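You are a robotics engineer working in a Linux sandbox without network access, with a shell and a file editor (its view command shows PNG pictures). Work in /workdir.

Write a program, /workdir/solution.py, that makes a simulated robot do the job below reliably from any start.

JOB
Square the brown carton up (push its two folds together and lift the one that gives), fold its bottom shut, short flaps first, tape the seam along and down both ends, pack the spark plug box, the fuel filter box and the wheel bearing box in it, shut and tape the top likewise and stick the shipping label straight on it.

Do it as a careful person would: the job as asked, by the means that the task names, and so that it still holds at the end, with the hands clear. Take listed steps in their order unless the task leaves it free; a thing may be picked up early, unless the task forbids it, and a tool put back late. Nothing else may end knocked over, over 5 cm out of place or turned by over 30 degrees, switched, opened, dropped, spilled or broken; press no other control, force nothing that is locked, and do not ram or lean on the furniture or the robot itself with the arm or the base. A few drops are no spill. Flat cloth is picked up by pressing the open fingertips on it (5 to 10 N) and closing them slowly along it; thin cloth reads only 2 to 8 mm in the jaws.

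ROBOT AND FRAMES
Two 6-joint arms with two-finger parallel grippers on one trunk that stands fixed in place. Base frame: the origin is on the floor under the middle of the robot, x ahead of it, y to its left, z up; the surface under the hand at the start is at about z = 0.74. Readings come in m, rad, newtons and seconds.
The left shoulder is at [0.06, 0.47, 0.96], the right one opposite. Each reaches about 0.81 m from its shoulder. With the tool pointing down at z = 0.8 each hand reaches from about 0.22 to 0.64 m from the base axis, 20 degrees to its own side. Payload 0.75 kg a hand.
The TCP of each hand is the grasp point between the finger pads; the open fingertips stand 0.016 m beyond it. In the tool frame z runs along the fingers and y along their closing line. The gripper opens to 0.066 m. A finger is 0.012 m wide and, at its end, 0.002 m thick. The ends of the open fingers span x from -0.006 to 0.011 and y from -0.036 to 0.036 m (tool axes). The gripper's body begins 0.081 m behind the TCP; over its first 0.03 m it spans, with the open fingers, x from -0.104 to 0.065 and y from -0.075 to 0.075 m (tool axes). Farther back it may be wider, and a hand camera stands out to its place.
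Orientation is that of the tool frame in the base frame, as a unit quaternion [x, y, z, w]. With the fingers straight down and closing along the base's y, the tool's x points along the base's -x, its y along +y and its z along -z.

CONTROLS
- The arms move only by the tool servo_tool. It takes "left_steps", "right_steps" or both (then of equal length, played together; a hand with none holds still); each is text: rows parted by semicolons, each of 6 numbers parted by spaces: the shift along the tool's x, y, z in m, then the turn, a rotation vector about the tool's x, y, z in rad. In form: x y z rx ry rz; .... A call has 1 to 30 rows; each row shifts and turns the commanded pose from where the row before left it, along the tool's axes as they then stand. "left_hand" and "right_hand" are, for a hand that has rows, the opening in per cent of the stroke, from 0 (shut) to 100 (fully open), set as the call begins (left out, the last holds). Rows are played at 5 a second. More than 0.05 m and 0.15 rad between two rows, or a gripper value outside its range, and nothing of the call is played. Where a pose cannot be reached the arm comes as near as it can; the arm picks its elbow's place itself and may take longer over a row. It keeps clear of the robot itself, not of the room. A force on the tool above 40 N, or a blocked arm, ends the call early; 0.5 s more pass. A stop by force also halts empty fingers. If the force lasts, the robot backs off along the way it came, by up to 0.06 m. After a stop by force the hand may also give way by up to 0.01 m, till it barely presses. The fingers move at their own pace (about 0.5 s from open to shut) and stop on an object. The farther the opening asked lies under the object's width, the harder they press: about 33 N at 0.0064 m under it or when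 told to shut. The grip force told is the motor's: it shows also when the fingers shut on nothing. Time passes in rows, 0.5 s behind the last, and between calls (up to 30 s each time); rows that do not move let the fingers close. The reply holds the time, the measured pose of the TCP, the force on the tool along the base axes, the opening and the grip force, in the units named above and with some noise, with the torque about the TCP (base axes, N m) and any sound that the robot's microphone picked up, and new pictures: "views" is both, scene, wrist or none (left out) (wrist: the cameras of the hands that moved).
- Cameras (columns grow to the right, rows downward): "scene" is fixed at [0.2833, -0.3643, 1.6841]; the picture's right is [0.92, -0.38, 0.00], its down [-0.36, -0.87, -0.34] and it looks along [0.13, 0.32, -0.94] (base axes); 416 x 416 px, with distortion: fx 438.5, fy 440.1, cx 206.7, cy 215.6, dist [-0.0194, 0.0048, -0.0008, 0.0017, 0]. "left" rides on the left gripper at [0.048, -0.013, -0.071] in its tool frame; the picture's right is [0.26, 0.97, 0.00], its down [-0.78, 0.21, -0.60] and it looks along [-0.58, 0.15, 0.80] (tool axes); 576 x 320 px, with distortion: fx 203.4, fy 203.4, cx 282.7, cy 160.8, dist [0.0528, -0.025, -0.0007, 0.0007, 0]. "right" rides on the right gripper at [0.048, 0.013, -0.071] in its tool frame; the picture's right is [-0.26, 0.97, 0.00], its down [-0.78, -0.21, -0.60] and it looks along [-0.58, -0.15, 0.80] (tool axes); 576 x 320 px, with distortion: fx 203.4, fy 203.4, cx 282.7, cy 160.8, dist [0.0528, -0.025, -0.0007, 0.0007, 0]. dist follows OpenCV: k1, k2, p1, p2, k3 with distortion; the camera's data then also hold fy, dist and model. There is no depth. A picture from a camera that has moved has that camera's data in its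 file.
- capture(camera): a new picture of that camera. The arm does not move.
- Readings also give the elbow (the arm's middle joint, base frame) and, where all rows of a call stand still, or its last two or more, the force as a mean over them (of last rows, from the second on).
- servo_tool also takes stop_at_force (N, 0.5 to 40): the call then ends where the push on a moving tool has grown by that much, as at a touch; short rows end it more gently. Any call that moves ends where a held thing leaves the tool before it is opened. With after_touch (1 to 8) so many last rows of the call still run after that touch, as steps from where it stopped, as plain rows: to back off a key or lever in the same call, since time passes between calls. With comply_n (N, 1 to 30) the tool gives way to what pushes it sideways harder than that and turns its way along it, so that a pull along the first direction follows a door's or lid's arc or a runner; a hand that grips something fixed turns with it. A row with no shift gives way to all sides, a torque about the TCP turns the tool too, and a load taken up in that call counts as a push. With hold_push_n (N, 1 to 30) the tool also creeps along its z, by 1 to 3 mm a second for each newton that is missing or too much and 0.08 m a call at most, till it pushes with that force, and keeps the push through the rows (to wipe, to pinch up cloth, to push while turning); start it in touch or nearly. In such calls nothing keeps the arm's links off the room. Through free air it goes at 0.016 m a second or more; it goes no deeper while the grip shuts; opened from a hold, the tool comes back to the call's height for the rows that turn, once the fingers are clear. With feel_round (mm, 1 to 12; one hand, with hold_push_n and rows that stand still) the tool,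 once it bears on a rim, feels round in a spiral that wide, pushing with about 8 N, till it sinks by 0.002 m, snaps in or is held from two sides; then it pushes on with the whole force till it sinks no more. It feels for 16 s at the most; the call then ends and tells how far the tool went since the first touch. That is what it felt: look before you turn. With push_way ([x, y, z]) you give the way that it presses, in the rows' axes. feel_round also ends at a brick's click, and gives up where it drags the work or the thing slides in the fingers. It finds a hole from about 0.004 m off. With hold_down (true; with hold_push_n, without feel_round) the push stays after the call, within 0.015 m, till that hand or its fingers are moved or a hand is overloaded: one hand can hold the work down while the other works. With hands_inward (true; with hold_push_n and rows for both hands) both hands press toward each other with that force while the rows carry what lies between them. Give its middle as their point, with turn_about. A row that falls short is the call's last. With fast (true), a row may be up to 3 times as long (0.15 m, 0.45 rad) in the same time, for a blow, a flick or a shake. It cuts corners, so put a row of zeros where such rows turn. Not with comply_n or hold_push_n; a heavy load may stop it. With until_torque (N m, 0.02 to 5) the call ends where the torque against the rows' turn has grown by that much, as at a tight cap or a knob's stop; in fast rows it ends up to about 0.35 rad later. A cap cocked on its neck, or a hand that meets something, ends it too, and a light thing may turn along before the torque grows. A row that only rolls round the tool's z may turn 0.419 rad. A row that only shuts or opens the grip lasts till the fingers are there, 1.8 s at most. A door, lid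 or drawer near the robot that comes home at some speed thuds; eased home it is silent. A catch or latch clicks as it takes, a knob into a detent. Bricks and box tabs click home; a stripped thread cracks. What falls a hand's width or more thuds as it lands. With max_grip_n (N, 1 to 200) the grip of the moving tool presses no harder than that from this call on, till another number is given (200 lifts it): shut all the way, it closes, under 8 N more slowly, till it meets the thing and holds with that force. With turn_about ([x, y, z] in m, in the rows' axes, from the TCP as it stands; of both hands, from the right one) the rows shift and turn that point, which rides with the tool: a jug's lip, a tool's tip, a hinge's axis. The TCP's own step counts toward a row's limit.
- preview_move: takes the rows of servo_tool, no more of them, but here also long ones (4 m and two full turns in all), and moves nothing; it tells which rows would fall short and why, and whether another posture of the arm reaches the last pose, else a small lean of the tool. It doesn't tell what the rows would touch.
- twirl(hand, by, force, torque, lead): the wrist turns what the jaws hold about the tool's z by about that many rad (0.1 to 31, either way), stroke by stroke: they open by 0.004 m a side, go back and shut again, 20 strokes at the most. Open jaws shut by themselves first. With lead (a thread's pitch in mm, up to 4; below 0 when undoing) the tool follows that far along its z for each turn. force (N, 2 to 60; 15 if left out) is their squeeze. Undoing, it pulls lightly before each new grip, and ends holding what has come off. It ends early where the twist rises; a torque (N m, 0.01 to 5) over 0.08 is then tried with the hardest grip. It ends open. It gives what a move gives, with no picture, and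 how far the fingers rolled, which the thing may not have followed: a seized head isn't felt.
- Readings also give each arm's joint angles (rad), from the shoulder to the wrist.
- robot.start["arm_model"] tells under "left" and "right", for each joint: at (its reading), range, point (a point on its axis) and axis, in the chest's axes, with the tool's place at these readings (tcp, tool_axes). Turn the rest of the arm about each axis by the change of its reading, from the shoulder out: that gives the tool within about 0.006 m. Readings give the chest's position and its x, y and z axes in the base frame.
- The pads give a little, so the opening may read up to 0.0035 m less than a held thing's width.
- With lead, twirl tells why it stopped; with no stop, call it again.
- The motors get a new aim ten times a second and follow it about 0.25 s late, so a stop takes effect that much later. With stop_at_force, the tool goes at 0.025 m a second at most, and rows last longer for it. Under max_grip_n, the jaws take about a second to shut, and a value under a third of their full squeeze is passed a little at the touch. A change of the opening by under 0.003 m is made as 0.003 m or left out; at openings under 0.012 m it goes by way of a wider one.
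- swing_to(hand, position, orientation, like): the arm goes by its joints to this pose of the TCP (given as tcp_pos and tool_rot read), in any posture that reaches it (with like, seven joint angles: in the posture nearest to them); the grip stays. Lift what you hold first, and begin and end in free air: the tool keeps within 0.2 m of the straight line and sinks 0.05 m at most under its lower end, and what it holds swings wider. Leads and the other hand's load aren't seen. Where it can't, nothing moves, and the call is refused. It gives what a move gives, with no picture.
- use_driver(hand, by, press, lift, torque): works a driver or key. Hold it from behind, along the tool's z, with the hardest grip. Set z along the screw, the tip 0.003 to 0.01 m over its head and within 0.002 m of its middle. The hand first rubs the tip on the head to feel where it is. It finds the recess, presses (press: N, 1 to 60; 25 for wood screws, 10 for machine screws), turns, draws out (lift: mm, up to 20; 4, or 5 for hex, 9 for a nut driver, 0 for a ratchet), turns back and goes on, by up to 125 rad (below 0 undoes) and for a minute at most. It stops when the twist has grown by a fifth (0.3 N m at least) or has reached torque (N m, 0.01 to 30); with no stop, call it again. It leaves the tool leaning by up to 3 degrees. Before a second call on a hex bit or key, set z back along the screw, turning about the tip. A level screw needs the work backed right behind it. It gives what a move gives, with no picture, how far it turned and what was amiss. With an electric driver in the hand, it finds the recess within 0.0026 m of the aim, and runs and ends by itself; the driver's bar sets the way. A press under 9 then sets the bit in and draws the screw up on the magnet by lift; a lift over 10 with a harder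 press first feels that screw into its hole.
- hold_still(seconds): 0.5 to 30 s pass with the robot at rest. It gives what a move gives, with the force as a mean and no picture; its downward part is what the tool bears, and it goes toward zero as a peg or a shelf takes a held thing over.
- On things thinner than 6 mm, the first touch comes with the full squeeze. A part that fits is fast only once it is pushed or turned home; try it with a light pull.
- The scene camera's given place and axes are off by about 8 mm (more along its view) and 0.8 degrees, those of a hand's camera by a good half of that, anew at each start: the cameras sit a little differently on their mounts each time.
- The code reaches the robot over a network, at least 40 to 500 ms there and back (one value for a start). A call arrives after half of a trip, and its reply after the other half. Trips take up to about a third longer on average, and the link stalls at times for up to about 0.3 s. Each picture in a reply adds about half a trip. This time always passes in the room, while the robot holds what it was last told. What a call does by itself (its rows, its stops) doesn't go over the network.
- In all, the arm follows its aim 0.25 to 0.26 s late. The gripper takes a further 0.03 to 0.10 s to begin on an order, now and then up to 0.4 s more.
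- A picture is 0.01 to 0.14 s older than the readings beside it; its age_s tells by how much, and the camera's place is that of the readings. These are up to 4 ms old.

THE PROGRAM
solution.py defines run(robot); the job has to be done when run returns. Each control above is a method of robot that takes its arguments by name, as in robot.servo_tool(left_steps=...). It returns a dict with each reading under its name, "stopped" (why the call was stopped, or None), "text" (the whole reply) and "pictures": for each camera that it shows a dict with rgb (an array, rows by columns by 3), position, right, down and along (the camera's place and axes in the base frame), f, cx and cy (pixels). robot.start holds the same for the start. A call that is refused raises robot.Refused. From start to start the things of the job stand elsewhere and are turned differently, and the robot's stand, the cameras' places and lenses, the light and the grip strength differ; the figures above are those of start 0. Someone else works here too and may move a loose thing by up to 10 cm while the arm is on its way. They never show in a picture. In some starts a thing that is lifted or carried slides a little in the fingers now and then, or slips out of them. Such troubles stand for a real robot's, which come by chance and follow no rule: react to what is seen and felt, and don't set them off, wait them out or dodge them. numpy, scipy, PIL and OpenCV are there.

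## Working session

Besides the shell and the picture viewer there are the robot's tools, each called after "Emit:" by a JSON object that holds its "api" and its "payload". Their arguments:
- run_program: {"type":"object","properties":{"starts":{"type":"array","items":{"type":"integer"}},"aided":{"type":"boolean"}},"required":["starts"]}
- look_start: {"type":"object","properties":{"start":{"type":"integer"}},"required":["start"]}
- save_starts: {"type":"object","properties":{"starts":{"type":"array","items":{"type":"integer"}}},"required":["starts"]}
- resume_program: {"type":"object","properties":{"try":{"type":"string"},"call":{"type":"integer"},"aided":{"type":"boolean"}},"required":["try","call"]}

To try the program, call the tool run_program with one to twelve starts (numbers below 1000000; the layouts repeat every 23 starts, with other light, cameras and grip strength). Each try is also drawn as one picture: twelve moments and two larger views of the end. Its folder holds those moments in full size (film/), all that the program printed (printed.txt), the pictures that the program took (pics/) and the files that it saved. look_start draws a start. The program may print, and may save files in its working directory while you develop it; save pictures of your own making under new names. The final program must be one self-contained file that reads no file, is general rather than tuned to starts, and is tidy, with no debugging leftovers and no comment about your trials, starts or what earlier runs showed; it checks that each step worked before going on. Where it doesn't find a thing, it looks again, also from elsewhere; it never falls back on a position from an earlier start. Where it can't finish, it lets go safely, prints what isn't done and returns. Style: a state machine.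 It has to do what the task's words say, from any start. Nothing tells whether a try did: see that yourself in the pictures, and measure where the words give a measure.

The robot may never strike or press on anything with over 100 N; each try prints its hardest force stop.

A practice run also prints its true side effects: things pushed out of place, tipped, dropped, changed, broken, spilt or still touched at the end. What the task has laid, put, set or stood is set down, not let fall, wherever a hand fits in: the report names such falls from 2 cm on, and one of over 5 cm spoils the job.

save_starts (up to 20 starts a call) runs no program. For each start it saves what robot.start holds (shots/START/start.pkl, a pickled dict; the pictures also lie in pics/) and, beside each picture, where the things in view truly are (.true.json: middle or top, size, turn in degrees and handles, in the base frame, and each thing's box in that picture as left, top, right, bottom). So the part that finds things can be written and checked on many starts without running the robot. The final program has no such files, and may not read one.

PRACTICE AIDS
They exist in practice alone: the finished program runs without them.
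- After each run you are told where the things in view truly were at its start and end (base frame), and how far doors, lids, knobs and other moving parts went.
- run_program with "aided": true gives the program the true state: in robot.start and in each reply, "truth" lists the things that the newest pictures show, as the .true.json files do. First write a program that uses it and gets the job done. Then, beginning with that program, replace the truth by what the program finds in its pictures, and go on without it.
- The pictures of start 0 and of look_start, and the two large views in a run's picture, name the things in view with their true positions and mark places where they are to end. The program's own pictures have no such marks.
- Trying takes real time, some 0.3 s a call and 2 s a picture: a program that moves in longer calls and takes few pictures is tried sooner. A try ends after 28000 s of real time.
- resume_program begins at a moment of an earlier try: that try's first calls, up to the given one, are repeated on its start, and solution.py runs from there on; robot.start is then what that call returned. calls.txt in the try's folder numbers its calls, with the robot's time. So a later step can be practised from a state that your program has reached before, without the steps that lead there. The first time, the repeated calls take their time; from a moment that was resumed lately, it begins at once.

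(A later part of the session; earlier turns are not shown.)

```bash
cd /workdir; cat src/p1_core.py src/p3_sight.py
```

```text
import itertools
import math
from collections import Counter
from contextlib import suppress
from functools import cached_property, lru_cache

import cv2
import numpy as np
from scipy.interpolate import make_interp_spline
from scipy.spatial.distance import cdist
from scipy.spatial.transform import Rotation

DEG = math.pi / 180
X, Y, Z = np.eye(3)
DOWN = np.diag([-1.0, 1.0, -1.0])
TABLE = 0.74
BOARD_TOP = TABLE + 0.006
TIP = 0.016                      # fingertips beyond the TCP
STROKE = 0.066
UNCLEAR, MAT, TAN, RED, GREEN, BLUE, ORANGE, WHITE = range(8)      # colours; MAT is that of the table


class Trouble(Exception):
    """A step did not work out."""


class Lost(Trouble):
    """What the fingers held has left them."""


class Stuck(Trouble):
    """An arm could not take a pose, and the rows after it were not played."""


class Refusal(Trouble):
    """The robot did not take a call, and nothing has moved."""


# ---------------------------------------------------------------- geometry

def vec(*a):
    return np.array(a, float)


def unit(v):
    v = np.asarray(v, float)
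    return v / np.linalg.norm(v)


def wrap(a, period=2 * math.pi):
    return (a + period / 2) % period - period / 2


def turn(v):
    """Rotation matrix of a rotation vector."""
    return cv2.Rodrigues(np.asarray(v, float).copy())[0]


def rotvec(R):
    return Rotation.from_matrix(R).as_rotvec()


def rx(a):
    c, s = math.cos(a), math.sin(a)
    return np.array([[1, 0, 0], [0, c, -s], [0, s, c]])


def ry(a):
    c, s = math.cos(a), math.sin(a)
    return np.array([[c, 0, s], [0, 1, 0], [-s, 0, c]])


def rz(a):
    c, s = math.cos(a), math.sin(a)
    return np.array([[c, -s, 0], [s, c, 0], [0, 0, 1]])


def aim(z, x):
    """Rotation whose z is given and whose x lies as near to the given one as it can."""
    z = unit(z)
    x = unit(x - z * (z @ x))
    return np.column_stack([x, np.cross(z, x), z])


class Pose:
    def __init__(self, p=(0, 0, 0), R=None):
        self.p = np.array(p, float)
        self.R = np.eye(3) if R is None else np.array(R, float)

    def __matmul__(self, other):
        if isinstance(other, Pose):
            return Pose(self.p + self.R @ other.p, self.R @ other.R)
        return np.asarray(other, float) @ self.R.T + self.p

    def inv(self):
        return Pose(-self.R.T @ self.p, self.R.T)

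    def shifted(self, d):
        return Pose(self.p + d, self.R)

    def back(self, d):
        return self.shifted(-d * self.R[:, 2])

    def toward(self, other, t):
        return Pose(self.p + t * (other.p - self.p), self.R @ turn(t * rotvec(self.R.T @ other.R)))

    def gap(self, other):
        return np.linalg.norm(other.p - self.p), np.linalg.norm(rotvec(self.R.T @ other.R))

    @property
    def yaw(self):
        return math.atan2(self.R[1, 0], self.R[0, 0])


def nudge(v):
    return Pose(v[:3], turn(v[3:6]))


def flat(x, y, yaw, z=0.0):
    return Pose((x, y, z), rz(yaw))


def tip_at(p, R):
    """Pose of the TCP that puts the middle of the fingertips at p."""
    return Pose(p, R).back(TIP)


def lattice(low, high, step=0.02):
    axes = [np.linspace(a, b, math.ceil((b - a) / step) + 1) for a, b in zip(low, high)]
    return np.stack(np.meshgrid(*axes, indexing="ij"), -1).reshape(-1, 3)


def finger_points(width):
    """Points on the edges of both fingers, in the tool frame."""
    return np.array([(x, side * (width / 2 + y), TIP - 0.071 * t)
                     for t in np.linspace(0, 1, 8) for side in (1, -1)
                     for x in (-0.002 - 0.022 * t, 0.010 + 0.02 * t) for y in (0, 0.002 + 0.025 * t)])


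HAND_BODY = np.vstack([lattice((-0.03, -0.075, -0.105), (0.03, 0.075, -0.075)),
                       lattice((0.04, -0.027, -0.09), (0.064, 0.027, -0.066)),
                       lattice((-0.11, -0.022, -0.14), (-0.06, 0.022, -0.09)),
                       lattice((-0.033, -0.033, -0.23), (0.033, 0.033, -0.105), 0.033)])


# ---------------------------------------------------------------- arms

class Arm:
    """Kinematics of one arm, with the errors that the survey finds in its readings."""

    LIMITS = np.array([[-3.054, 3.054], [-1.815, 1.2217], [0.45, 3.106],
                       [-3.054, 3.054], [-1.83, 2.199], [-3.054, 3.054]])
    UPPER, FORE, HAND = vec(0.0596, 0, 0.3), 0.3, 0.1998
    SOFTNESS = vec(0.38, 0.205, 0.17, 0.68, 0.3, 3.5) * DEG        # per N m
    push = np.zeros(3)                                             # force that is to be exerted ...
    probe = TIP * Z                                                # ... by this point of the tool frame
    load = (0.0, np.zeros(3))                                      # mass and centre of what the hand carries

    def __init__(self, name):
        self.name = name
        self.side = 1 if name == "left" else -1
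        self.shoulder = vec(0.06, 0.47 * self.side, 0.96)
        self.errors = np.zeros(18)        # joint zeros, place of the base, seat of the camera
        self.q = self.goal = self.sent = None
        self.width = STROKE
        self.drift = np.zeros(6)          # what the model of sag and friction misses
        self.slack = np.zeros(6)          # side of its friction that each joint rests on
        self.seat = None                  # pose of the hand's camera in the tool frame
        self.held = None                  # the thing in the fingers

    def chain(self, q):
        """Nominal tool pose, and a point and the direction of each joint's axis."""
        s = -self.side
        R0 = rz(s * q[0])
        R1 = R0 @ ry(q[1])
        R2 = R1 @ ry(q[2])
        R3 = R2 @ rz(s * q[3])
        R4 = R3 @ ry(q[4])
        elbow = self.shoulder + R1 @ self.UPPER
        wrist = elbow + R2[:, 2] * self.FORE
        tool = Pose(wrist + R4[:, 2] * self.HAND, R4 @ rz(s * q[5]))
        points = np.array([self.shoulder, self.shoulder, elbow, wrist, wrist, wrist])
        axes = np.array([s * Z, R0[:, 1], R0[:, 1], s * R2[:, 2], R3[:, 1], s * R4[:, 2]])
        return tool, points, axes

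    def base(self, errors):
        R = turn(errors[9:12])
        return Pose(self.shoulder + errors[6:9] - R @ self.shoulder, R)

    def fk(self, q, errors=None):
        errors = self.errors if errors is None else errors
        return self.base(errors) @ self.chain(q + errors[:6])[0]

    @property
    def wrist(self):
        """The way that the wrist is bent: 1 or -1."""
        return 1 if self.goal is None or self.goal[4] > 0 else -1

    def ik(self, pose, wrist=None):
        """Joint readings that put the tool at the pose, or None."""
        q = self.solve(self.base(self.errors).inv() @ pose, wrist or self.wrist)
        return None if q is None else q - self.errors[:6]

    def solve(self, pose, wrist):
        s = -self.side
        w = pose.p - pose.R[:, 2] * self.HAND - self.shoulder
        upper, crook = np.linalg.norm(self.UPPER), math.atan2(self.UPPER[0], self.UPPER[2])
        c = (w @ w - upper ** 2 - self.FORE ** 2) / (2 * upper * self.FORE)
        if abs(c) > 1:
            return None
        bend, swing = math.acos(c), math.atan2(w[1], w[0])
        lean = (math.atan2(math.hypot(w[0], w[1]), w[2]) - crook
                - math.atan2(self.FORE * math.sin(bend), upper + self.FORE * c))
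        M = (rz(swing) @ ry(lean + bend + crook)).T @ pose.R
        return vec(s * swing, lean, bend + crook, s * math.atan2(wrist * M[1, 2], wrist * M[0, 2]),
                   wrist * math.acos(min(1.0, max(-1.0, M[2, 2]))), s * math.atan2(wrist * M[2, 1], -wrist * M[2, 0]))

    def room(self, pose, wrist=None):
        """Angle left before the nearest joint stop or a straight wrist; below 0 if the pose is out of reach."""
        q = self.ik(pose, wrist)
        if q is None:
            return -1.0
        return min(abs(q[4]) - 0.12, *(q - self.LIMITS[:, 0]), *(self.LIMITS[:, 1] - q))

    def posture(self, pose, wrist):
        if self.room(pose, wrist) < 0:
            raise Trouble(f"the {self.name} arm cannot reach {pose.p.round(3)}")
        return self.ik(pose, wrist)

    def bulk(self, q, width=None):
        """Points on the hand and its load, then on the axis of the forearm, with the radius at each."""
        tool, joints, _ = self.chain(q + self.errors[:6])
        hand = np.vstack([HAND_BODY, finger_points(self.width if width is None else width)]
                         + ([self.held.hold @ self.held.cloud] if self.held else []))
        points = self.base(self.errors) @ np.vstack([tool @ hand, np.linspace(joints[2], joints[3], 10)])
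        return points, np.r_[np.zeros(len(hand)), 0.062, 0.058, 0.045, np.full(7, 0.035)]

    def give(self, q):
        """Sag and friction band of each joint, in rad."""
        tool, points, axes = self.chain(q)
        elbow, wrist = points[2], points[3]
        load = np.zeros(6)
        for mass, centre, borne in ((0.8, 0.3 * self.shoulder + 0.7 * elbow, 2),
                                    (0.73, 0.38 * elbow + 0.62 * wrist, 3),
                                    (0.72, wrist + tool.R @ vec(-0.01, 0, 0.069), 6)):
            moments = np.cross(centre - points[:borne], -9.81 * mass * Z)
            load[:borne] += (moments * axes[:borne]).sum(1)
        sag = vec(0, 0.205, 0.103, 0.8, 0.7, 0) * DEG * load
        for point, force in ((self.probe, self.push), (self.load[1], 9.81 * self.load[0] * Z)):
            moments = -(np.cross(tool @ point - points, force) * axes).sum(1)
            sag, load = sag + self.SOFTNESS * moments, load + moments
        return sag, vec(0.18, 0.68 + 0.07 * abs(load[1]) + 0.05 * max(0, load[1] - 8), 0.5, 0.17, 0.3, 0.27) * DEG

    def command(self, q):
        """Nominal pose to ask for, so that the joints come to rest at q."""
        self.slack = np.clip(self.slack + (q - self.goal) / (0.25 * DEG), -1, 1)
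        self.goal = q
        sag, band = self.give(q)
        return self.chain(q - sag + band * self.slack + self.drift)[0]

    @property
    def pose(self):
        return self.fk(self.q)

    @property
    def target(self):
        return self.fk(self.goal)

    @property
    def miss(self):
        return self.pose.gap(self.target)[0]


# ---------------------------------------------------------------- cameras

class View:
    """One picture with the pose of its camera."""

    def __init__(self, picture, arm=None, cast=(0, 0, 0)):
        self.rgb = np.asarray(picture["rgb"])
        self.cast = cast                  # of brightness, red against green and green against blue, as logarithms
        self.focal = vec(picture["f"], picture.get("fy", picture["f"]))
        self.centre = vec(picture["cx"], picture["cy"])
        self.dist = np.asarray(picture.get("dist", np.zeros(5)), float)
        u, _, v = np.linalg.svd(np.column_stack([picture[k] for k in ("right", "down", "along")]))
        self.told = self.pose = Pose(picture["position"], u @ v)
        self.arm = arm
        if arm is not None:
            self.q, self.width = arm.q.copy(), arm.width
            self.seat = arm.seat = arm.chain(self.q)[0].inv() @ self.told

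    def placed(self, errors):
        if self.arm is None:
            return self.told @ nudge(errors)
        return self.arm.fk(self.q, errors) @ self.seat @ nudge(errors[12:])

    def project(self, points):
        """Pixels of the points; those behind or far beside the camera land outside the picture."""
        local = (np.asarray(points, float).reshape(-1, 3) - self.pose.p) @ self.pose.R
        x, y = (local[:, :2] / np.maximum(local[:, 2:], 1e-4)).T
        r2 = np.minimum(x * x + y * y, 3.0)
        k1, k2, p1, p2, k3 = self.dist
        gain = 1 + r2 * (k1 + r2 * (k2 + r2 * k3))
        uv = np.column_stack([x * gain + 2 * p1 * x * y + p2 * (r2 + 2 * x * x),
                              y * gain + 2 * p2 * x * y + p1 * (r2 + 2 * y * y)])
        uv[local[:, 2] < 0.005] = -1e4
        return np.clip(uv * self.focal + self.centre, -1e4, 1e4)

    def sights(self, uv):
        """Unit rays through the pixels, in the camera's frame."""
        K = np.array([[self.focal[0], 0, self.centre[0]], [0, self.focal[1], self.centre[1]], [0, 0, 1]])
        n = cv2.undistortPoints(np.asarray(uv, float).reshape(-1, 1, 2), K, self.dist).reshape(-1, 2)
        rays = np.column_stack([n, np.ones(len(n))])
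        return rays / np.linalg.norm(rays, axis=1, keepdims=True)

    def on_level(self, uv, z):
        rays = self.sights(uv) @ self.pose.R.T
        return self.pose.p + rays * ((z - self.pose.p[2]) / rays[:, 2:])

    def shows(self, uv, margin=3):
        return ((uv > margin) & (uv < vec(*self.rgb.shape[1::-1]) - margin)).all(-1)

    @cached_property
    def smooth(self):
        return cv2.GaussianBlur(self.rgb.astype(np.float32), (0, 0), 1.0) + 4

    @property
    def tints(self):
        """Logarithms of the brightness and of the ratios of red to green and of green to blue."""
        r, g, b = np.moveaxis(np.log(self.smooth), 2, 0)
        return np.stack([g, r - g, g - b], -1) - np.float32(self.cast)

    @cached_property
    def colours(self):
        light, rg, gb = np.moveaxis(self.tints, 2, 0)
        tests = {RED: (rg > 0.45) & (rg > gb + 0.25), ORANGE: (rg > 0.15) & (gb > 0.75),
                 GREEN: (rg < -0.33) & (gb > 0.15), BLUE: (rg < -0.15) & (gb < -0.25),
                 TAN: (rg > 0.03) & (gb > 0.15), MAT: (rg < -0.075) & (abs(gb - 0.09) < 0.17) & (light > 3.8),
                 WHITE: (abs(rg) < 0.09) & (abs(gb) < 0.14) & (light > 4.85)}
        return (np.select(list(tests.values()), list(tests)) * (light > 3.4)).astype(np.uint8)

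    @cached_property
    def slopes(self):
        """Slopes of the three colour channels, along the rows and down the columns."""
        return [cv2.Sobel(np.log(self.smooth + 30), cv2.CV_32F, i, 1 - i) / 8 for i in (1, 0)]


def pick(image, uv, how=cv2.INTER_LINEAR):
    """What the image holds at the pixels, which come as rows of pixels."""
    uv = uv.astype(np.float32)
    return cv2.remap(image, uv[..., 0], uv[..., 1], how)


# ---------------------------------------------------------------- motion

class Body:
    """Moves the arms along paths of true tool poses and takes pictures."""

    ROW = 0.2

    def __init__(self, robot):
        self.robot = robot
        self.left, self.right = Arm("left"), Arm("right")
        self.arms = {"left": self.left, "right": self.right}
        self.scene_errors = np.zeros(6)
        self.casts = {camera: np.zeros(3) for camera in ("scene", "left", "right")}
        self.heard = []
        self.read(robot.start)
        self.reset(self.left, self.right)

    def read(self, reply):
        for line in reply.get("text", "").splitlines():
            if line.startswith("heard:"):
                self.heard += [sound.strip() for sound in line[6:].split(",")]
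        for name, arm in self.arms.items():
            if name + "_tcp_pos" not in reply:
                continue
            arm.width = float(reply[name + "_grip_width"])
            arm.force = np.array(reply[name + "_ft_force"], float)
            arm.q = np.delete(np.array(reply[name + "_joint angles"], float), 2)
< truncated lines 381-450 >
...(self, paths, speed=0.12, spin=0.5, push=None, **options):
        """Follows straight lines through the poses; paths maps each moving arm to as many of them."""
        paths = {arm: [path] if isinstance(path, Pose) else list(path) for arm, path in paths.items()}
        joints = {arm: [] for arm in paths}
        last = {arm: arm.target for arm in paths}
        arrivals = [0]
        for goals in zip(*paths.values()):
            gaps = [last[arm].gap(goal) for arm, goal in zip(paths, goals)]
            count = max(1, *(math.ceil(max(d / speed, a / spin) / self.ROW - 1e-6) for d, a in gaps))
            for arm, goal in zip(paths, goals):
                for i in range(1, count + 1):
                    pose = last[arm].toward(goal, i / count)
                    q = arm.ik(pose)
                    if arm.room(pose) < 0 or abs(q - (joints[arm] or [arm.goal])[-1]).max() > 1.0:
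                        raise Trouble(f"the {arm.name} arm cannot follow a path near {pose.p.round(3)}")
                    joints[arm].append(q)
                last[arm] = goal
            arrivals.append(arrivals[-1] + count)
        push = {arm: force if np.ndim(force) == 1 else make_interp_spline(arrivals, [arm.push, *force], 1)(
            np.arange(arrivals[-1]) + 1) for arm, force in (push or {}).items()}
        self.play(joints, push, **options)

    def follow(self, arms, grip, stations, **options):
        """Moves through the poses, and exerts the forces, that grip gives for an arm's side and each station."""
        plans = {arm: [grip(arm.side, *station) for station in stations] for arm in arms}
        self.move({arm: [pose for pose, _ in plan] for arm, plan in plans.items()},
                  push={arm: [force for _, force in plan] for arm, plan in plans.items()}, **options)

    @staticmethod
    def expect(arms, within, trouble):
        """Checks that the hands have got to where they were sent."""
        if any(arm.miss > within for arm in arms):
            raise Trouble(trouble)

    def pause(self, seconds):
        self.call("hold_still", seconds=seconds)

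    def sweep(self, routes, **options):
        """Goes straight through joint space; routes maps each moving arm to the postures it passes."""
        for arm in routes:
            arm.drift = np.zeros(6)
        self.play(self.paced(routes), **options)

    def paced(self, routes):
        """As many rows of joint readings for each arm, from where it is through the postures of its route."""
        timed = {}
        for arm, route in routes.items():
            stops = [arm.goal, *np.reshape(route, (-1, 6))]
            fine = np.vstack([arm.goal] + [np.linspace(a, b, 13)[1:] for a, b in zip(stops, stops[1:])])
            poses = [arm.fk(q) for q in fine]
            gaps = np.column_stack([[a.gap(b) for a, b in zip(poses, poses[1:])], abs(np.diff(fine, axis=0)).max(1)])
            paces = (0.14, 0.5, 0.9) if arm.held else (0.22, 0.68, 1.2)
            timed[arm] = np.r_[0, np.cumsum((gaps / paces).max(1) + 1e-6)], fine
        count = math.ceil(max(times[-1] for times, _ in timed.values()) / self.ROW)
        return {arm: make_interp_spline(times, fine, 1)(np.linspace(0, times[-1], count + 1)[1:])
                for arm, (times, fine) in timed.items()}

    def settle(self, *arms, within=0.0015, tries=3):
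        """Takes up what sag and friction have left, in free air."""
        self.expect(arms, 0.011, "a hand is held up by something")
        for _ in range(tries):
            off = [arm for arm in arms if arm.miss > within]
            if not off:
                return
            for arm in off:
                miss = arm.goal - arm.q
                far = abs(miss) > 0.12 * DEG
                onward = far & (np.sign(miss) * arm.slack > 0.5)
                arm.drift += np.where(onward, 1.0, 0.6 * far) * miss
                arm.slack = np.where(far, np.sign(miss), arm.slack)
            self.play({arm: [arm.goal] for arm in off})

    def press(self, push, rows=4):
        """Changes the force that the fingertips exert where they are."""
        for arm, force in push.items():
            before, sag = arm.push, arm.give(arm.goal)[0]
            arm.push = force
            arm.slack = np.clip(arm.slack + (sag - arm.give(arm.goal)[0]) / (0.25 * DEG), -1, 1)
            arm.push = before
        self.play({arm: [arm.goal] * rows for arm in push}, push)

    def grip(self, arm, width, force=200):
        """Sets the opening and waits for the fingers."""
        self.play({arm: [arm.goal] * 3}, max_grip_n=force,
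                  **{arm.name + "_hand": float(np.clip(100 * width / STROKE, 0, 100))})


# ---------------------------------------------------------------- models of things, and finding them in pictures

@lru_cache
def prism(sides):
    """Normals of the faces of a unit prism about z, and its edges: both ends and both faces."""
    angles = np.arange(sides) * 2 * math.pi / sides
    normals = np.vstack([[rz(a) @ X for a in angles], Z, -Z])
    corners = [rz(a) @ vec(1, math.tan(math.pi / sides), 0) for a in angles]
    edges = [edge for i, c in enumerate(corners) for edge in (
        (c - Z, c + Z, i, (i + 1) % sides), (corners[i - 1] + Z, c + Z, i, sides), (corners[i - 1] - Z, c - Z, i, sides + 1))]
    return (normals, *(np.array(column) for column in zip(*edges)))


class Solid:
    """A box, or a cylinder about its z, and the colours that it shows, the main one first."""

    def __init__(self, frame, half, colours=(), sides=4):
        self.frame, self.half, self.colours, self.sides = frame, np.asarray(half, float), colours, sides

    def placed(self, pose):
        return Solid(pose @ self.frame, self.half, self.colours, self.sides)

    def distance(self, points):
        local = abs(self.frame.inv() @ points)
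        if self.sides > 4:
            local[..., 0], local[..., 1] = np.hypot(local[..., 0], local[..., 1]), 0
        out = local - self.half
        return np.linalg.norm(np.maximum(out, 0), axis=-1) + np.minimum(out.max(-1), 0)

    def points(self, step):
        """Points all over the solid."""
        half = self.half * (0.7, 0.7, 1) if self.sides > 4 else self.half
        return self.frame @ lattice(-half, half, step)

    def hides(self, eye, points):
        normals = prism(self.sides)[0]
        start, end = ((self.frame.inv() @ p) / self.half @ normals.T for p in (eye, points))
        with np.errstate(divide="ignore", invalid="ignore"):
            reach = (1 - start) / (end - start)
        enters, leaves = np.where(end < start, reach, 0).max(1), np.where(end >= start, reach, 1).min(1)
        return (leaves - np.maximum(enters, 0)) * np.linalg.norm(points - eye, axis=1) > 0.0015

    def contour(self, eye, step):
        """Points of the outline as seen from the eye, and the way it runs there, in the solid's frame."""
        normals, start, end, first, second = prism(self.sides)
        facing = normals @ ((self.frame.inv() @ eye) / self.half) > 1
        rim = facing[first] != facing[second]
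        start, run = start[rim] * self.half, (end - start)[rim] * self.half
        length = np.linalg.norm(run, axis=1)
        counts = np.round(length / step).astype(int)
        which = np.repeat(np.arange(len(run)), counts)
        shares = (np.arange(len(which)) - (counts.cumsum() - counts)[which] + 0.5) / counts[which]
        return start[which] + run[which] * shares[:, None], (run / length[:, None])[which]


class Thing:
    """Something on the table or in a hand: solids in a frame that may be found anew."""

    spread = (0.02, 0.02, 0, 0, 0, 0.1)       # how far it may be off along and about each axis, then in its shape

    def __init__(self, name, parts, pose=None, step=0.005):
        self.name, self.fixed, self.pose, self.step = name, parts, pose or Pose(), step
        self.shape = np.zeros(0)
        self.hold = None                      # its pose in the frame of the tool that carries it

    def parts(self, shape):
        return self.fixed

    def moved(self, change, frame):
        """Pose and shape after a shift and turn in the frame and a change of the shape."""
        return frame @ nudge(change) @ frame.inv() @ self.pose, self.shape + change[6:]

    def built(self, pose, shape):
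        return [part.placed(pose) for part in self.parts(shape)]

    @property
    def solids(self):
        return self.built(self.pose, self.shape)

    @property
    def middle(self):
        return np.mean([solid.frame.p for solid in self.solids], axis=0)

    @cached_property
    def cloud(self):
        return np.vstack([part.points(0.025) for part in self.parts(self.shape)])


class Outline:
    """Points on the visible outlines of solids in one view, with the edges that lie near each."""

    def __init__(self, view, solids, screens, step, reach, only=None):
        eye = view.pose.p
        chosen = [i for i, solid in enumerate(solids) if solid.colours and only in (None, i)]
        rims = [solids[i].contour(eye, step) for i in chosen]
        self.view, self.owner = view, np.repeat(chosen, [len(rim[0]) for rim in rims])
        self.local, runs = (np.vstack(part) for part in zip(*rims))
        points = self.points(solids)
        uv = view.project(points)
        along = view.project(self.points(solids, 0.001 * runs)) - uv
        seen = view.shows(uv) & (np.linalg.norm(along, axis=1) > 0.1)
        for solid in solids + screens:
            seen[seen] = ~solid.hides(eye, points[seen])
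        beyond = self.points(solids, 0.1 * self.local)
        for solid in solids:
            seen &= solid.distance(beyond) > 0.001          # no edge shows where one solid runs on into the next
        inward = view.project(self.points(solids, -0.01 * self.local))[seen] - uv[seen]
        self.owner, self.local, self.uv, along = self.owner[seen], self.local[seen], uv[seen], along[seen]
        along /= np.linalg.norm(along, axis=1, keepdims=True)
        self.out = along[:, ::-1] * (1, -1)
        self.out *= -np.sign((self.out * inward).sum(1))[:, None]
        self.places = self.weights = np.zeros((0, 1))
        self.clear = np.zeros(0, bool)
        if seen.any():
            self.search(solids, along, reach)

    def points(self, solids, shift=0.0):
        turns, places = (np.array([getattr(s.frame, part) for s in solids])[self.owner] for part in "Rp")
        return np.einsum("nij,nj->ni", turns, self.local + shift) + places

    def search(self, solids, along, reach):
        steps = np.arange(-reach - 3, reach + 4)
        line = self.uv[:, None] + self.out[:, None] * steps[:, None]
        slopes = np.stack([pick(image, line) for image in self.view.slopes], -1)
        across, lengthwise = (np.linalg.norm(np.einsum("nscd,nd->nsc", slopes, way), axis=2) for way in (self.out, along))
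        before, peak, after = across[:, 2:-4], across[:, 3:-3], across[:, 4:-2]
        colours = pick(self.view.colours, line, cv2.INTER_NEAREST)
        own = np.array([np.isin(np.arange(8), solid.colours) for solid in solids])[self.owner[:, None], colours]
        strength = np.clip((peak - 2 * lengthwise[:, 3:-3] - 0.01) / 0.05, 0, 1) * (peak > before) * (peak >= after)
        self.weights = (strength * own[:, :-6] * np.where(own[:, 6:], 0.5, 1.0)
                        * np.where(colours[:, 6:] == UNCLEAR, 0.3, 1.0))
        self.places = steps[3:-3] + 0.5 * (before - after) / np.minimum(before - 2 * peak + after, -1e-9) * (strength > 0)
        self.clear = (colours[:, [reach, reach + 6]] != UNCLEAR).all(1)

    def pull(self, blur):
        """How surely each point has an edge within about so many pixels, and how far out that lies."""
        odds = self.weights * np.exp(-0.5 * (self.places / blur) ** 2)
        total = odds.sum(1)
        return total / (total + 0.2), (odds * self.places).sum(1) / (total + 1e-9)


def refine(thing, views, screens, spread, frame, blur=6.0):
    """Fits a thing's outline to the edges in the views; spread tells how far each figure may be off in the frame.

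    Returns the share of the outline that has an edge, and the number of its points in clear view.
    """
    spread = np.r_[spread, np.zeros(6 + len(thing.shape) - len(spread))]
    free, change = np.nonzero(spread)[0], np.zeros(len(spread))
    for blur in np.geomspace(max(blur, 1000 * thing.step), 1.2, 11):
        solids = thing.built(*thing.moved(change, frame))
        varied = [thing.built(*thing.moved(change + 1e-4 * np.eye(len(spread))[i], frame)) for i in free]
        H, g = np.diag(spread[free] ** -2.0), -change[free] / spread[free] ** 2
        found = count = 0
        for view in views:
            line = Outline(view, solids, screens, thing.step, math.ceil(2.5 * blur))
            if not len(line.uv):
                continue
            sure, offset = line.pull(blur)
            J = np.column_stack([((view.project(line.points(s)) - line.uv) * line.out).sum(1) for s in varied]) / 1e-4
            H += J.T @ (J * sure[:, None]) * 0.1 / blur
            g += J.T @ (sure * offset) * 0.1 / blur
            found, count = found + (sure[line.clear] > 0.4).sum(), count + line.clear.sum()
        change[free] += np.linalg.solve(H, g) * (1.5 if blur > 2 else 1.0)
    thing.pose, thing.shape = thing.moved(change, frame)
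    return found / max(count, 1), count


def votes(solids, views, step, poses, against=1.0):
    """For each pose, how well the colours in the views agree with the solids standing there: -1 to 1."""
    turns, places = np.array([pose.R for pose in poses]), np.array([pose.p for pose in poses])
    total, count = np.zeros(len(poses)), 0
    for solid in solids:
        if not solid.colours:
            continue
        worth = np.float32([0, -1, -1, -0.3, -0.3, -0.3, -0.3, -0.3]) * against
        worth[list(solid.colours[1:])], worth[solid.colours[0]] = 0, 1
        inner = Solid(solid.frame, np.maximum(solid.half - 0.003, 0), sides=solid.sides).points(step)
        points = np.einsum("pij,nj->pni", turns, inner) + places[:, None]
        for view in views:
            total += worth[pick(view.colours, view.project(points).reshape(len(poses), -1, 2), cv2.INTER_NEAREST)].sum(1)
            count += len(inner)
    return total / count


def seek(thing, views, reach, swing):
    """Puts a thing where its colours are, within a reach and a turn about the upright from where it was."""
    rng = np.random.default_rng(0)
    parts, span = thing.parts(thing.shape), vec(reach, reach, swing)
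    trials = rng.uniform(-span, span, (2500, 3))
    for against, blur in ((0, 0.15), (0.3, 0.08), (1, 0.04), (1, 0.02), (1, 0.0)):
        poses = [Pose(thing.pose.p + (x, y, 0), rz(yaw) @ thing.pose.R) for x, y, yaw in trials]
        best = np.argsort(-votes(parts, views, 5 * thing.step, poses, against))[:15]
        trials = np.vstack([trials[best], np.repeat(trials[best], 25, 0) + rng.normal(0, blur * span, (375, 3))])
    thing.pose = poses[best[0]]
```

```bash
cd /workdir; sed -n 378,452p src/p1_core.py; cat src/p4_things.py src/p5_cell.py
```

```text
            arm.width = float(reply[name + "_grip_width"])
            arm.force = np.array(reply[name + "_ft_force"], float)
            arm.q = np.delete(np.array(reply[name + "_joint angles"], float), 2)
        return reply

    def call(self, control, **arguments):
        try:
            return self.read(getattr(self.robot, control)(**arguments))
        except self.robot.Refused as refusal:
            raise Refusal(f"{control} was refused: {refusal}")

    @staticmethod
    def reset(*arms):
        for arm in arms:
            arm.drift, arm.slack, arm.push = np.zeros(6), np.zeros(6), np.zeros(3)
            arm.goal = arm.q.copy()
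            arm.sent = arm.command(arm.goal)

    def look(self, camera):
        picture = self.call("capture", camera=camera)
        picture = picture["pictures"][camera] if "pictures" in picture else picture
        view = View(picture, self.arms.get(camera), self.casts[camera])
        view.pose = view.placed(self.scene_errors if view.arm is None else view.arm.errors)
        return view

    def swing(self, arm, q):
        """Goes by the joints, in free air. This also fixes where the commanded pose is."""
        before, arm.goal = (arm.goal, arm.slack), arm.q.copy()
        asked = arm.command(q)
        try:
            reply = self.call("swing_to", hand=arm.name, position=asked.p.tolist(),
                              orientation=Rotation.from_matrix(asked.R).as_quat().tolist(),
                              like=np.insert(q, 2, 0.0).tolist())
        except Refusal:
            arm.goal, arm.slack = before
            raise
        arm.sent = asked
        self.check(reply, [arm])

    def check(self, reply, moved):
        """Raises what ended a move early. A stop takes the force off both arms."""
        if reply.get("stopped"):
            self.reset(self.left, self.right)
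            raise (Lost if "left the tool" in reply["stopped"] else Trouble)(f"the move was stopped: {reply['stopped']}")
        if "out of reach" in reply.get("text", ""):
            self.reset(*moved)
            raise Stuck("an arm fell short of its way")

    def play(self, joints, push=None, **options):
        """Plays rows of joint readings; joints maps each moving arm to its rows, push to its force at their end or at each."""
        count = len(next(iter(joints.values())))
        ramps = {arm: force if np.ndim(force) == 2 else np.linspace(arm.push, force, count + 1)[1:]
                 for arm, force in (push or {}).items()}
        joints = {**{arm: [arm.goal] * count for arm in ramps}, **joints}
        rows = {arm: [] for arm in joints}
        for n, stations in enumerate(zip(*joints.values())):
            steps = {}
            for arm, q in zip(joints, stations):
                if arm in ramps:
                    arm.push = ramps[arm][n]
                asked = arm.command(q)
                steps[arm], arm.sent = arm.sent.inv() @ asked, asked
            gaps = np.array([Pose().gap(step) for step in steps.values()])
            parts = max(1, math.ceil((gaps / (0.049, 0.148)).max()))
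            for arm, step in steps.items():
                spin = rotvec(step.R) / parts
                rows[arm] += [np.r_[turn(-i * spin) @ step.p / parts, spin] for i in range(parts)]
        for first in range(0, len(next(iter(rows.values()))), 30):
            texts = {arm.name + "_steps": "; ".join(" ".join(f"{v:.6f}" for v in row) for row in part[first:first + 30])
                     for arm, part in rows.items()}
            self.check(self.call("servo_tool", views="none", **texts, **options), joints)

    def move(self, paths, speed=0.12, spin=0.5, push=None, **options):
        """Follows straight lines through the poses; paths maps each moving arm to as many of them."""
        paths = {arm: [path] if isinstance(path, Pose) else list(path) for arm, path in paths.items()}


# ---------------------------------------------------------------- the things of the job

CARD = (TAN, ORANGE, WHITE)
END, SIDE, SHEET = 0.1115, 0.077, 0.00175        # middles of the carton's end and side walls; half the card's thickness
SHORT_HINGE, LONG_HINGE, FLAP = 0.0465, 0.0505, 0.075
LID = LONG_HINGE + SHEET                         # outer face of the shut long flaps
NEAR, FAR, LEFT, RIGHT = range(1, 5)             # where the upper flaps' angles stand in the carton's shape


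class Carton(Thing):
    """The squared carton: x runs along the seam, z toward the end that is being worked on.

    Its shape is the shear, then the inward angles of the four upper and of the four lower flaps.
    """

    taped = False                                # whether tape holds the upper flaps

    def __init__(self, pose, shape):
        super().__init__("carton", None, pose, 0.008)
        self.shape = np.array(shape, float)

    @property
    def spread(self):
        if self.pose.R[2, 2] < 0.5:
            return 0.02, 0.02, 0.003, 0.08, 0, 0.1, 0.08
        return (0.02, 0.02, 0, 0, 0, 0.1, 0.02) + (0 if self.taped else 0.2,) * 4

    def parts(self, shape):
        shear = shape[0]
        across = SIDE * (rz(shear) @ Y)
        walls = ((-END * X, math.pi + shear, SIDE, SHORT_HINGE), (END * X, shear, SIDE, SHORT_HINGE),
                 (across, math.pi / 2, END, LONG_HINGE), (-across, -math.pi / 2, END, LONG_HINGE))
        walls = [(Pose(middle, rz(yaw)), width, hinge) for middle, yaw, width, hinge in walls]
        parts = [Solid(wall, (SHEET, width + SHEET, hinge), CARD) for wall, width, hinge in walls]
        for up, angles in ((1, shape[1:5]), (-1, shape[5:])):
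            for (wall, width, hinge), angle in zip(walls, angles):
                frame = wall @ Pose(up * hinge * Z, ry(-up * angle)) @ Pose(up * FLAP / 2 * Z)
                parts.append(Solid(frame, (SHEET, width - 0.0045, FLAP / 2), CARD))
        return parts

    def stood(self, place, pitch):
        """Its pose when it is tipped about its y by the pitch and just touches the table at the place."""
        R = place.R @ ry(pitch * DEG)
        depth = -min((part.points(1.0) @ R[2]).min() for part in self.parts(self.shape))
        return Pose((*place.p[:2], TABLE + depth), R)


def make_tube(crease):
    """The opened carton as it springs back while it lies on an end wall that starts from this crease."""
    rise, shear = 78 * DEG, -12 * DEG
    return Carton(crease @ Pose(END * (rx(rise) @ Y) - SIDE * Y + SHEET * Z, rx(shear) @ ry(-90 * DEG)), [shear] + [0] * 8)


def make_flat_carton(place):
    return Thing("flat carton", [Solid(Pose(0.0055 * Z), (0.1245, 0.1825, 0.004), CARD)], place, 0.012)


def make_box(name, size, colours):
    return Thing(name, [Solid(Pose(), vec(*size) / 2, colours)], Pose((0, 0, BOARD_TOP + size[2] / 2)), 0.003)


def make_gun():
    """The tape gun: its frame lies in the roller, x away from the handle, y toward the roll, z along the roller."""
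    parts = [Solid(Pose((-0.2295, 0.033, 0)), (0.0645, 0.0103, 0.016), (RED,)),
             Solid(Pose((-0.106, 0.06, 0)), (0.036, 0.036, 0.0245), (RED,), 24),
             Solid(Pose((-0.106, 0.06, 0)), (0.053, 0.053, 0.024), (ORANGE, RED), 24),
             Solid(flat(-0.033, 0.034, -61 * DEG), (0.045, 0.0003, 0.024), (ORANGE, TAN)),
             Solid(Pose(), (0.012, 0.012, 0.027), sides=12),
             Solid(Pose((-0.124, 0.047, -0.0275)), (0.054, 0.029, 0.0015)),
             Solid(flat(-0.045, 0.028, -32 * DEG, -0.0275), (0.05, 0.016, 0.0015))]
    return Thing("tape gun", parts, Pose((0, 0, BOARD_TOP + 0.029)), 0.004)


def make_label():
    return Thing("label", [Solid(Pose(), (0.057, 0.038, 0.0002), (WHITE,))], Pose((0, 0, BOARD_TOP + 0.075)), 0.005)


def make_feeder(place):
    """The label feeder, and some room round the end of the label that stands out from it."""
    parts = [Solid(Pose((0.004, 0, 0.0375)), (0.055, 0.06, 0.0375)), Solid(Pose((-0.057, 0, 0.078)), (0.027, 0.039, 0.007))]
    return Thing("feeder", parts, place)


def make_leaflet():
    """The leaflet on its stand; its frame lies in its lower edge."""
    sheet = Pose(R=ry(30 * DEG)) @ Pose(0.152 * Z)
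    return Thing("leaflet", [Solid(sheet, (0.001, 0.21, 0.152), (WHITE, TAN))], Pose((0, 0, TABLE)), 0.015)


def block(name, place, size):
    """A plain box that stands at the place and only has to be kept clear of."""
    return Thing(name, [Solid(Pose(size[2] / 2 * Z), vec(*size) / 2)], place)


# ---------------------------------------------------------------- free moves and looks

SWEEP = vec(3, 3, 3, 1, 1, 1)                     # how much each joint moves the hand
EYES_FAR = ((-0.10, 0.26, 0.22), (0.06, 0.27, 0.22), (-0.2, 0.14, 0.25))
EYES_NEAR = ((-0.07, -0.03, 0.17), (0.03, -0.08, 0.18), (-0.12, 0.06, 0.24))


class Cell(Body):
    """The robot with a model of what stands round it. It plans free moves and keeps track of things."""

    MARGINS = (0.02, 0.014, 0.008, 0.002)         # room to be left on a free way: as much as can be had

    def __init__(self, robot):
        super().__init__(robot)
        self.both = (self.left, self.right)
        self.table = block("table", flat(0.7, 0, 0, TABLE - 0.1), (0.9, 1.6, 0.1))
        self.things = [self.table, block("stand", flat(0, 0, 0, TABLE), (0.34, 1.4, 0.095))]
        self.things += [block("shoulder", Pose(arm.shoulder - (0.03, 0, 0.13)), (0.17, 0.17, 0.2)) for arm in self.both]

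    def obstacles(self, *spared):
        return [solid for thing in self.things if thing not in spared and not thing.hold for solid in thing.solids]

    @staticmethod
    def clearance(arm, postures, solids, width=None):
        """Distance between the arm and the nearest solid, in each posture."""
        bulks = [arm.bulk(q, width) for q in postures]
        points, radii = np.array([bulk[0] for bulk in bulks]), bulks[0][1]
        least = np.full(len(points), 0.1)
        for solid in solids:
            near = (solid.distance(points[:, ::7]) - radii[::7]).min(1) < least + 0.06
            if near.any():
                least[near] = np.minimum(least[near], (solid.distance(points[near]) - radii).min(1))
        return least

    def leeway(self, arm, poses, wrist, solids, width, angle=0.1):
        """Least distance between the arm and the solids in the poses; -1 if a joint comes within the angle of its stop."""
        if min(arm.room(pose, wrist) for pose in poses) < angle:
            return -1.0
        return self.clearance(arm, [arm.ik(pose, wrist) for pose in poses], solids, width).min()

    def slides(self, thing, places, worth):
        """Those of the places that a thing can be slid to without meeting another, the worthiest first."""
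        now, solids = thing.pose, self.obstacles(thing, self.table)

        def gaps(place):
            return np.array([solid.distance(place @ thing.cloud).min() for solid in solids])

        allowed = np.minimum(gaps(now) - 0.001, 0.005)
        for place in sorted(places, key=worth, reverse=True):
            if all((gaps(now.toward(place, t)) > allowed).all() for t in (0.25, 0.5, 0.75, 1)):
                yield place

    def apart(self, postures):
        """Distance between the two arms in each row; postures maps the arms that move to as many rows."""
        count = len(next(iter(postures.values())))
        gaps = []
        for pair in zip(*(postures.get(arm, [arm.goal] * count) for arm in self.both)):
            (a, ra), (b, rb) = (arm.bulk(q) for arm, q in zip(self.both, pair))
            gaps.append((cdist(a, b) - ra[:, None] - rb).min() if a[:, 1].min() - b[:, 1].max() < 0.1 else 0.1)
        return np.array(gaps)

    def route(self, arm, goal, alone):
        """Postures that lead the arm to the goal through free air. Alone, it also avoids the other arm."""
        solids = self.obstacles()

        def free(postures):
            gaps = self.clearance(arm, postures, solids)
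            return np.minimum(gaps, self.apart({arm: postures}) - 0.015) if alone else gaps

        def ways_out(q):
            pose, wrist = arm.fk(q), 1 if q[4] > 0 else -1
            home = unit((arm.shoulder - pose.p) * (1, 1, 0))
            poses = [pose.back(0.07)] + [pose.shifted(up * Z + out * home) for up, out in
                                         ((0.07, 0), (0.02, 0.06), (0.05, 0.07), (0.13, 0.03), (0.12, 0.12), (0.2, 0.08))]
            return [[]] + [[arm.ik(p, wrist)] for p in poses if arm.room(p, wrist) > 0.03]

        ends, checked = np.array([arm.goal, goal]), {}
        tightness = free(ends) - 0.002

        def gap(a, b):
            """The least room between two postures; near an end of the way, as little as there is at that end will do."""
            key = a.tobytes() + b.tobytes()
            if key not in checked:
                postures = np.linspace(a, b, 2 + int(max(abs(b - a).max() / 0.15, abs(b - a)[:3].max() / 0.04)))
                gaps, enough = free(postures), tightness + 0.01 * cdist(postures * SWEEP, ends * SWEEP, "chebyshev")
                checked[key] = gaps[gaps < enough.min(1)].min(initial=1)
            return checked[key]

        middles = ([], [REST], [np.r_[REST[:3], goal[3:]]], [np.r_[REST[:3], arm.goal[3:]], np.r_[REST[:3], goal[3:]]])
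        routes = [[arm.goal, *a, *m, *b, goal] for a in ways_out(arm.goal) for m in middles for b in ways_out(goal)]
        routes.sort(key=lambda stops: (abs(np.diff(stops, axis=0)) * SWEEP).max(1).sum() + 0.1 * len(stops))
        for margin, stops in itertools.product(self.MARGINS, routes):
            if all(gap(a, b) >= margin for a, b in zip(stops, stops[1:])):
                return stops[1:]
        raise Trouble(f"no free way was found for the {arm.name} arm")

    def travel(self, goals, **options):
        """Brings arms to postures through free air, together where they keep clear of each other."""
        routes = {arm: self.route(arm, q, len(goals) == 1) for arm, q in goals.items()}
        if len(goals) > 1:
            gaps = self.apart(self.paced(routes))
            if gaps.min() < min(0.035, gaps[0] - 0.003, gaps[-1] - 0.003):
                self.travel({self.left: REST})
                for arm in (self.right, self.left):
                    self.travel({arm: goals[arm]}, **{k: v for k, v in options.items() if k.startswith(arm.name)})
                return
        with suppress(Stuck):
            self.sweep(routes, **options)
            if all(abs(arm.q - q).max() < 0.2 for arm, q in goals.items()):
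                return
        self.reset(*goals)                        # rows may not get through where a wrist straightens; a swing does
        for arm, q in goals.items():
            for stop in self.route(arm, q, True):
                self.swing(arm, stop)

    @staticmethod
    def take(arm, thing, hold):
        arm.held, thing.hold = thing, hold

    @staticmethod
    def leave(arm, place):
        arm.held.pose, arm.held.hold = place, None
        arm.held, arm.load, arm.probe = None, Arm.load, Arm.probe

    def anchor(self, *arms):
        """Takes out the small errors that many rows leave in the commanded pose."""
        for arm in arms:
            arm.drift = np.zeros(6)
            with suppress(Refusal):
                self.swing(arm, arm.goal)

    def vantage(self, arm, eye, target, other):
        """The nearest free posture that puts the hand's camera at the eye and the target above its fingers, or None.

        If the other arm is about to move, other maps it to its goal.
        """
        postures = []
        for roll, wrist in itertools.product(np.arange(0, 360, 20) * DEG, (1, -1)):
            pose = Pose(eye, aim(target - eye, vec(1, 0.01, 0.02)) @ rz(roll) @ rx(-0.25)) @ arm.seat.inv()
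            if arm.room(pose, wrist) > 0.15:
                postures.append(arm.ik(pose, wrist))
        postures.sort(key=lambda q: abs(q - arm.goal).max())
        solids = self.obstacles()
        return next((q for q in postures if self.clearance(arm, [q], solids)[0] > 0.035
                     and self.apart({a: [goal] for a, goal in {**other, arm: q}.items()})[0] > 0.045), None)

    def views(self, *arms):
        """Pictures from the scene camera and from these hands."""
        return [self.look(camera) for camera in ["scene"] + [arm.name for arm in arms]]

    def look_at(self, target, offsets):
        """Pictures of a place; offsets maps arms to where their cameras are to stand from it."""
        goals = {}
        for arm, offset in offsets.items():
            q = self.vantage(arm, target + offset, target, goals)
            if q is not None:
                goals[arm] = q
        if goals:
            self.travel(goals)
        return self.views(*goals)

    def fit(self, thing, views):
        """Fits a thing to the views and tells whether they show it there. If not, it stays as it was thought to be."""
        before = thing.pose, thing.shape
        screens = [solid for solid in self.obstacles(thing, self.table) if solid.distance(thing.pose @ thing.cloud).min() > -0.002]
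        share, count = refine(thing, views, screens, thing.spread, Pose(thing.pose.p))
        if share > 0.45 and share * count > 11:
            return True
        thing.pose, thing.shape = before
        return False

    def gauge(self, arm, spread, blur=12.0):
        """Looks how the thing in a hand sits between the fingers."""
        thing = arm.held
        thing.pose = arm.pose @ thing.hold
        refine(thing, [self.look(arm.name)], [], spread, arm.pose.back(-0.01), blur)
        thing.hold = arm.pose.inv() @ thing.pose

    def spot(self, thing, views, reach, swing):
        """Searches the views for a thing, round the place where it was thought to be."""
        before = thing.pose
        seek(thing, views, reach, swing)
        if self.fit(thing, views):
            return True
        thing.pose = before
        return False

    def find(self, thing, arms, reach=0.13, swing=0.7):
        """Looks at a thing, from one side after the other until it is found. Returns the views that show it."""
        eyes = EYES_FAR if thing.step > 0.006 else EYES_NEAR
        for x, y, z in eyes:
            views = self.look_at(thing.middle, {arm: (x, y * arm.side, z) for arm in arms})
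            if len(views) == 1 and (x, y, z) != eyes[-1]:
                continue
            if self.fit(thing, views) or self.spot(thing, views, reach, swing):
                return views
        raise Trouble(f"the {thing.name} was not found")

    def approach(self, thing, poses, wrist, watch=(), **options):
        """Brings hands to poses that hang on where a thing is, and follows it if it has been moved meanwhile.

        The cameras of the hands that watch are used as well.
        """
        stayed = False
        for _ in range(4):
            goals = {arm: arm.posture(pose, wrist) for arm, pose in poses().items()}
            self.travel(goals, **options)
            self.anchor(*goals)
            self.settle(*goals)
            before = thing.pose
            sure = self.fit(thing, self.views(*goals, *watch)) or stayed
            if not sure:
                self.find(thing, watch or list(goals))
            stayed = np.less(before.gap(thing.pose), (0.008, 0.08)).all()
            if sure and stayed:
                return
        raise Trouble(f"the {thing.name} is not where it was seen")
```

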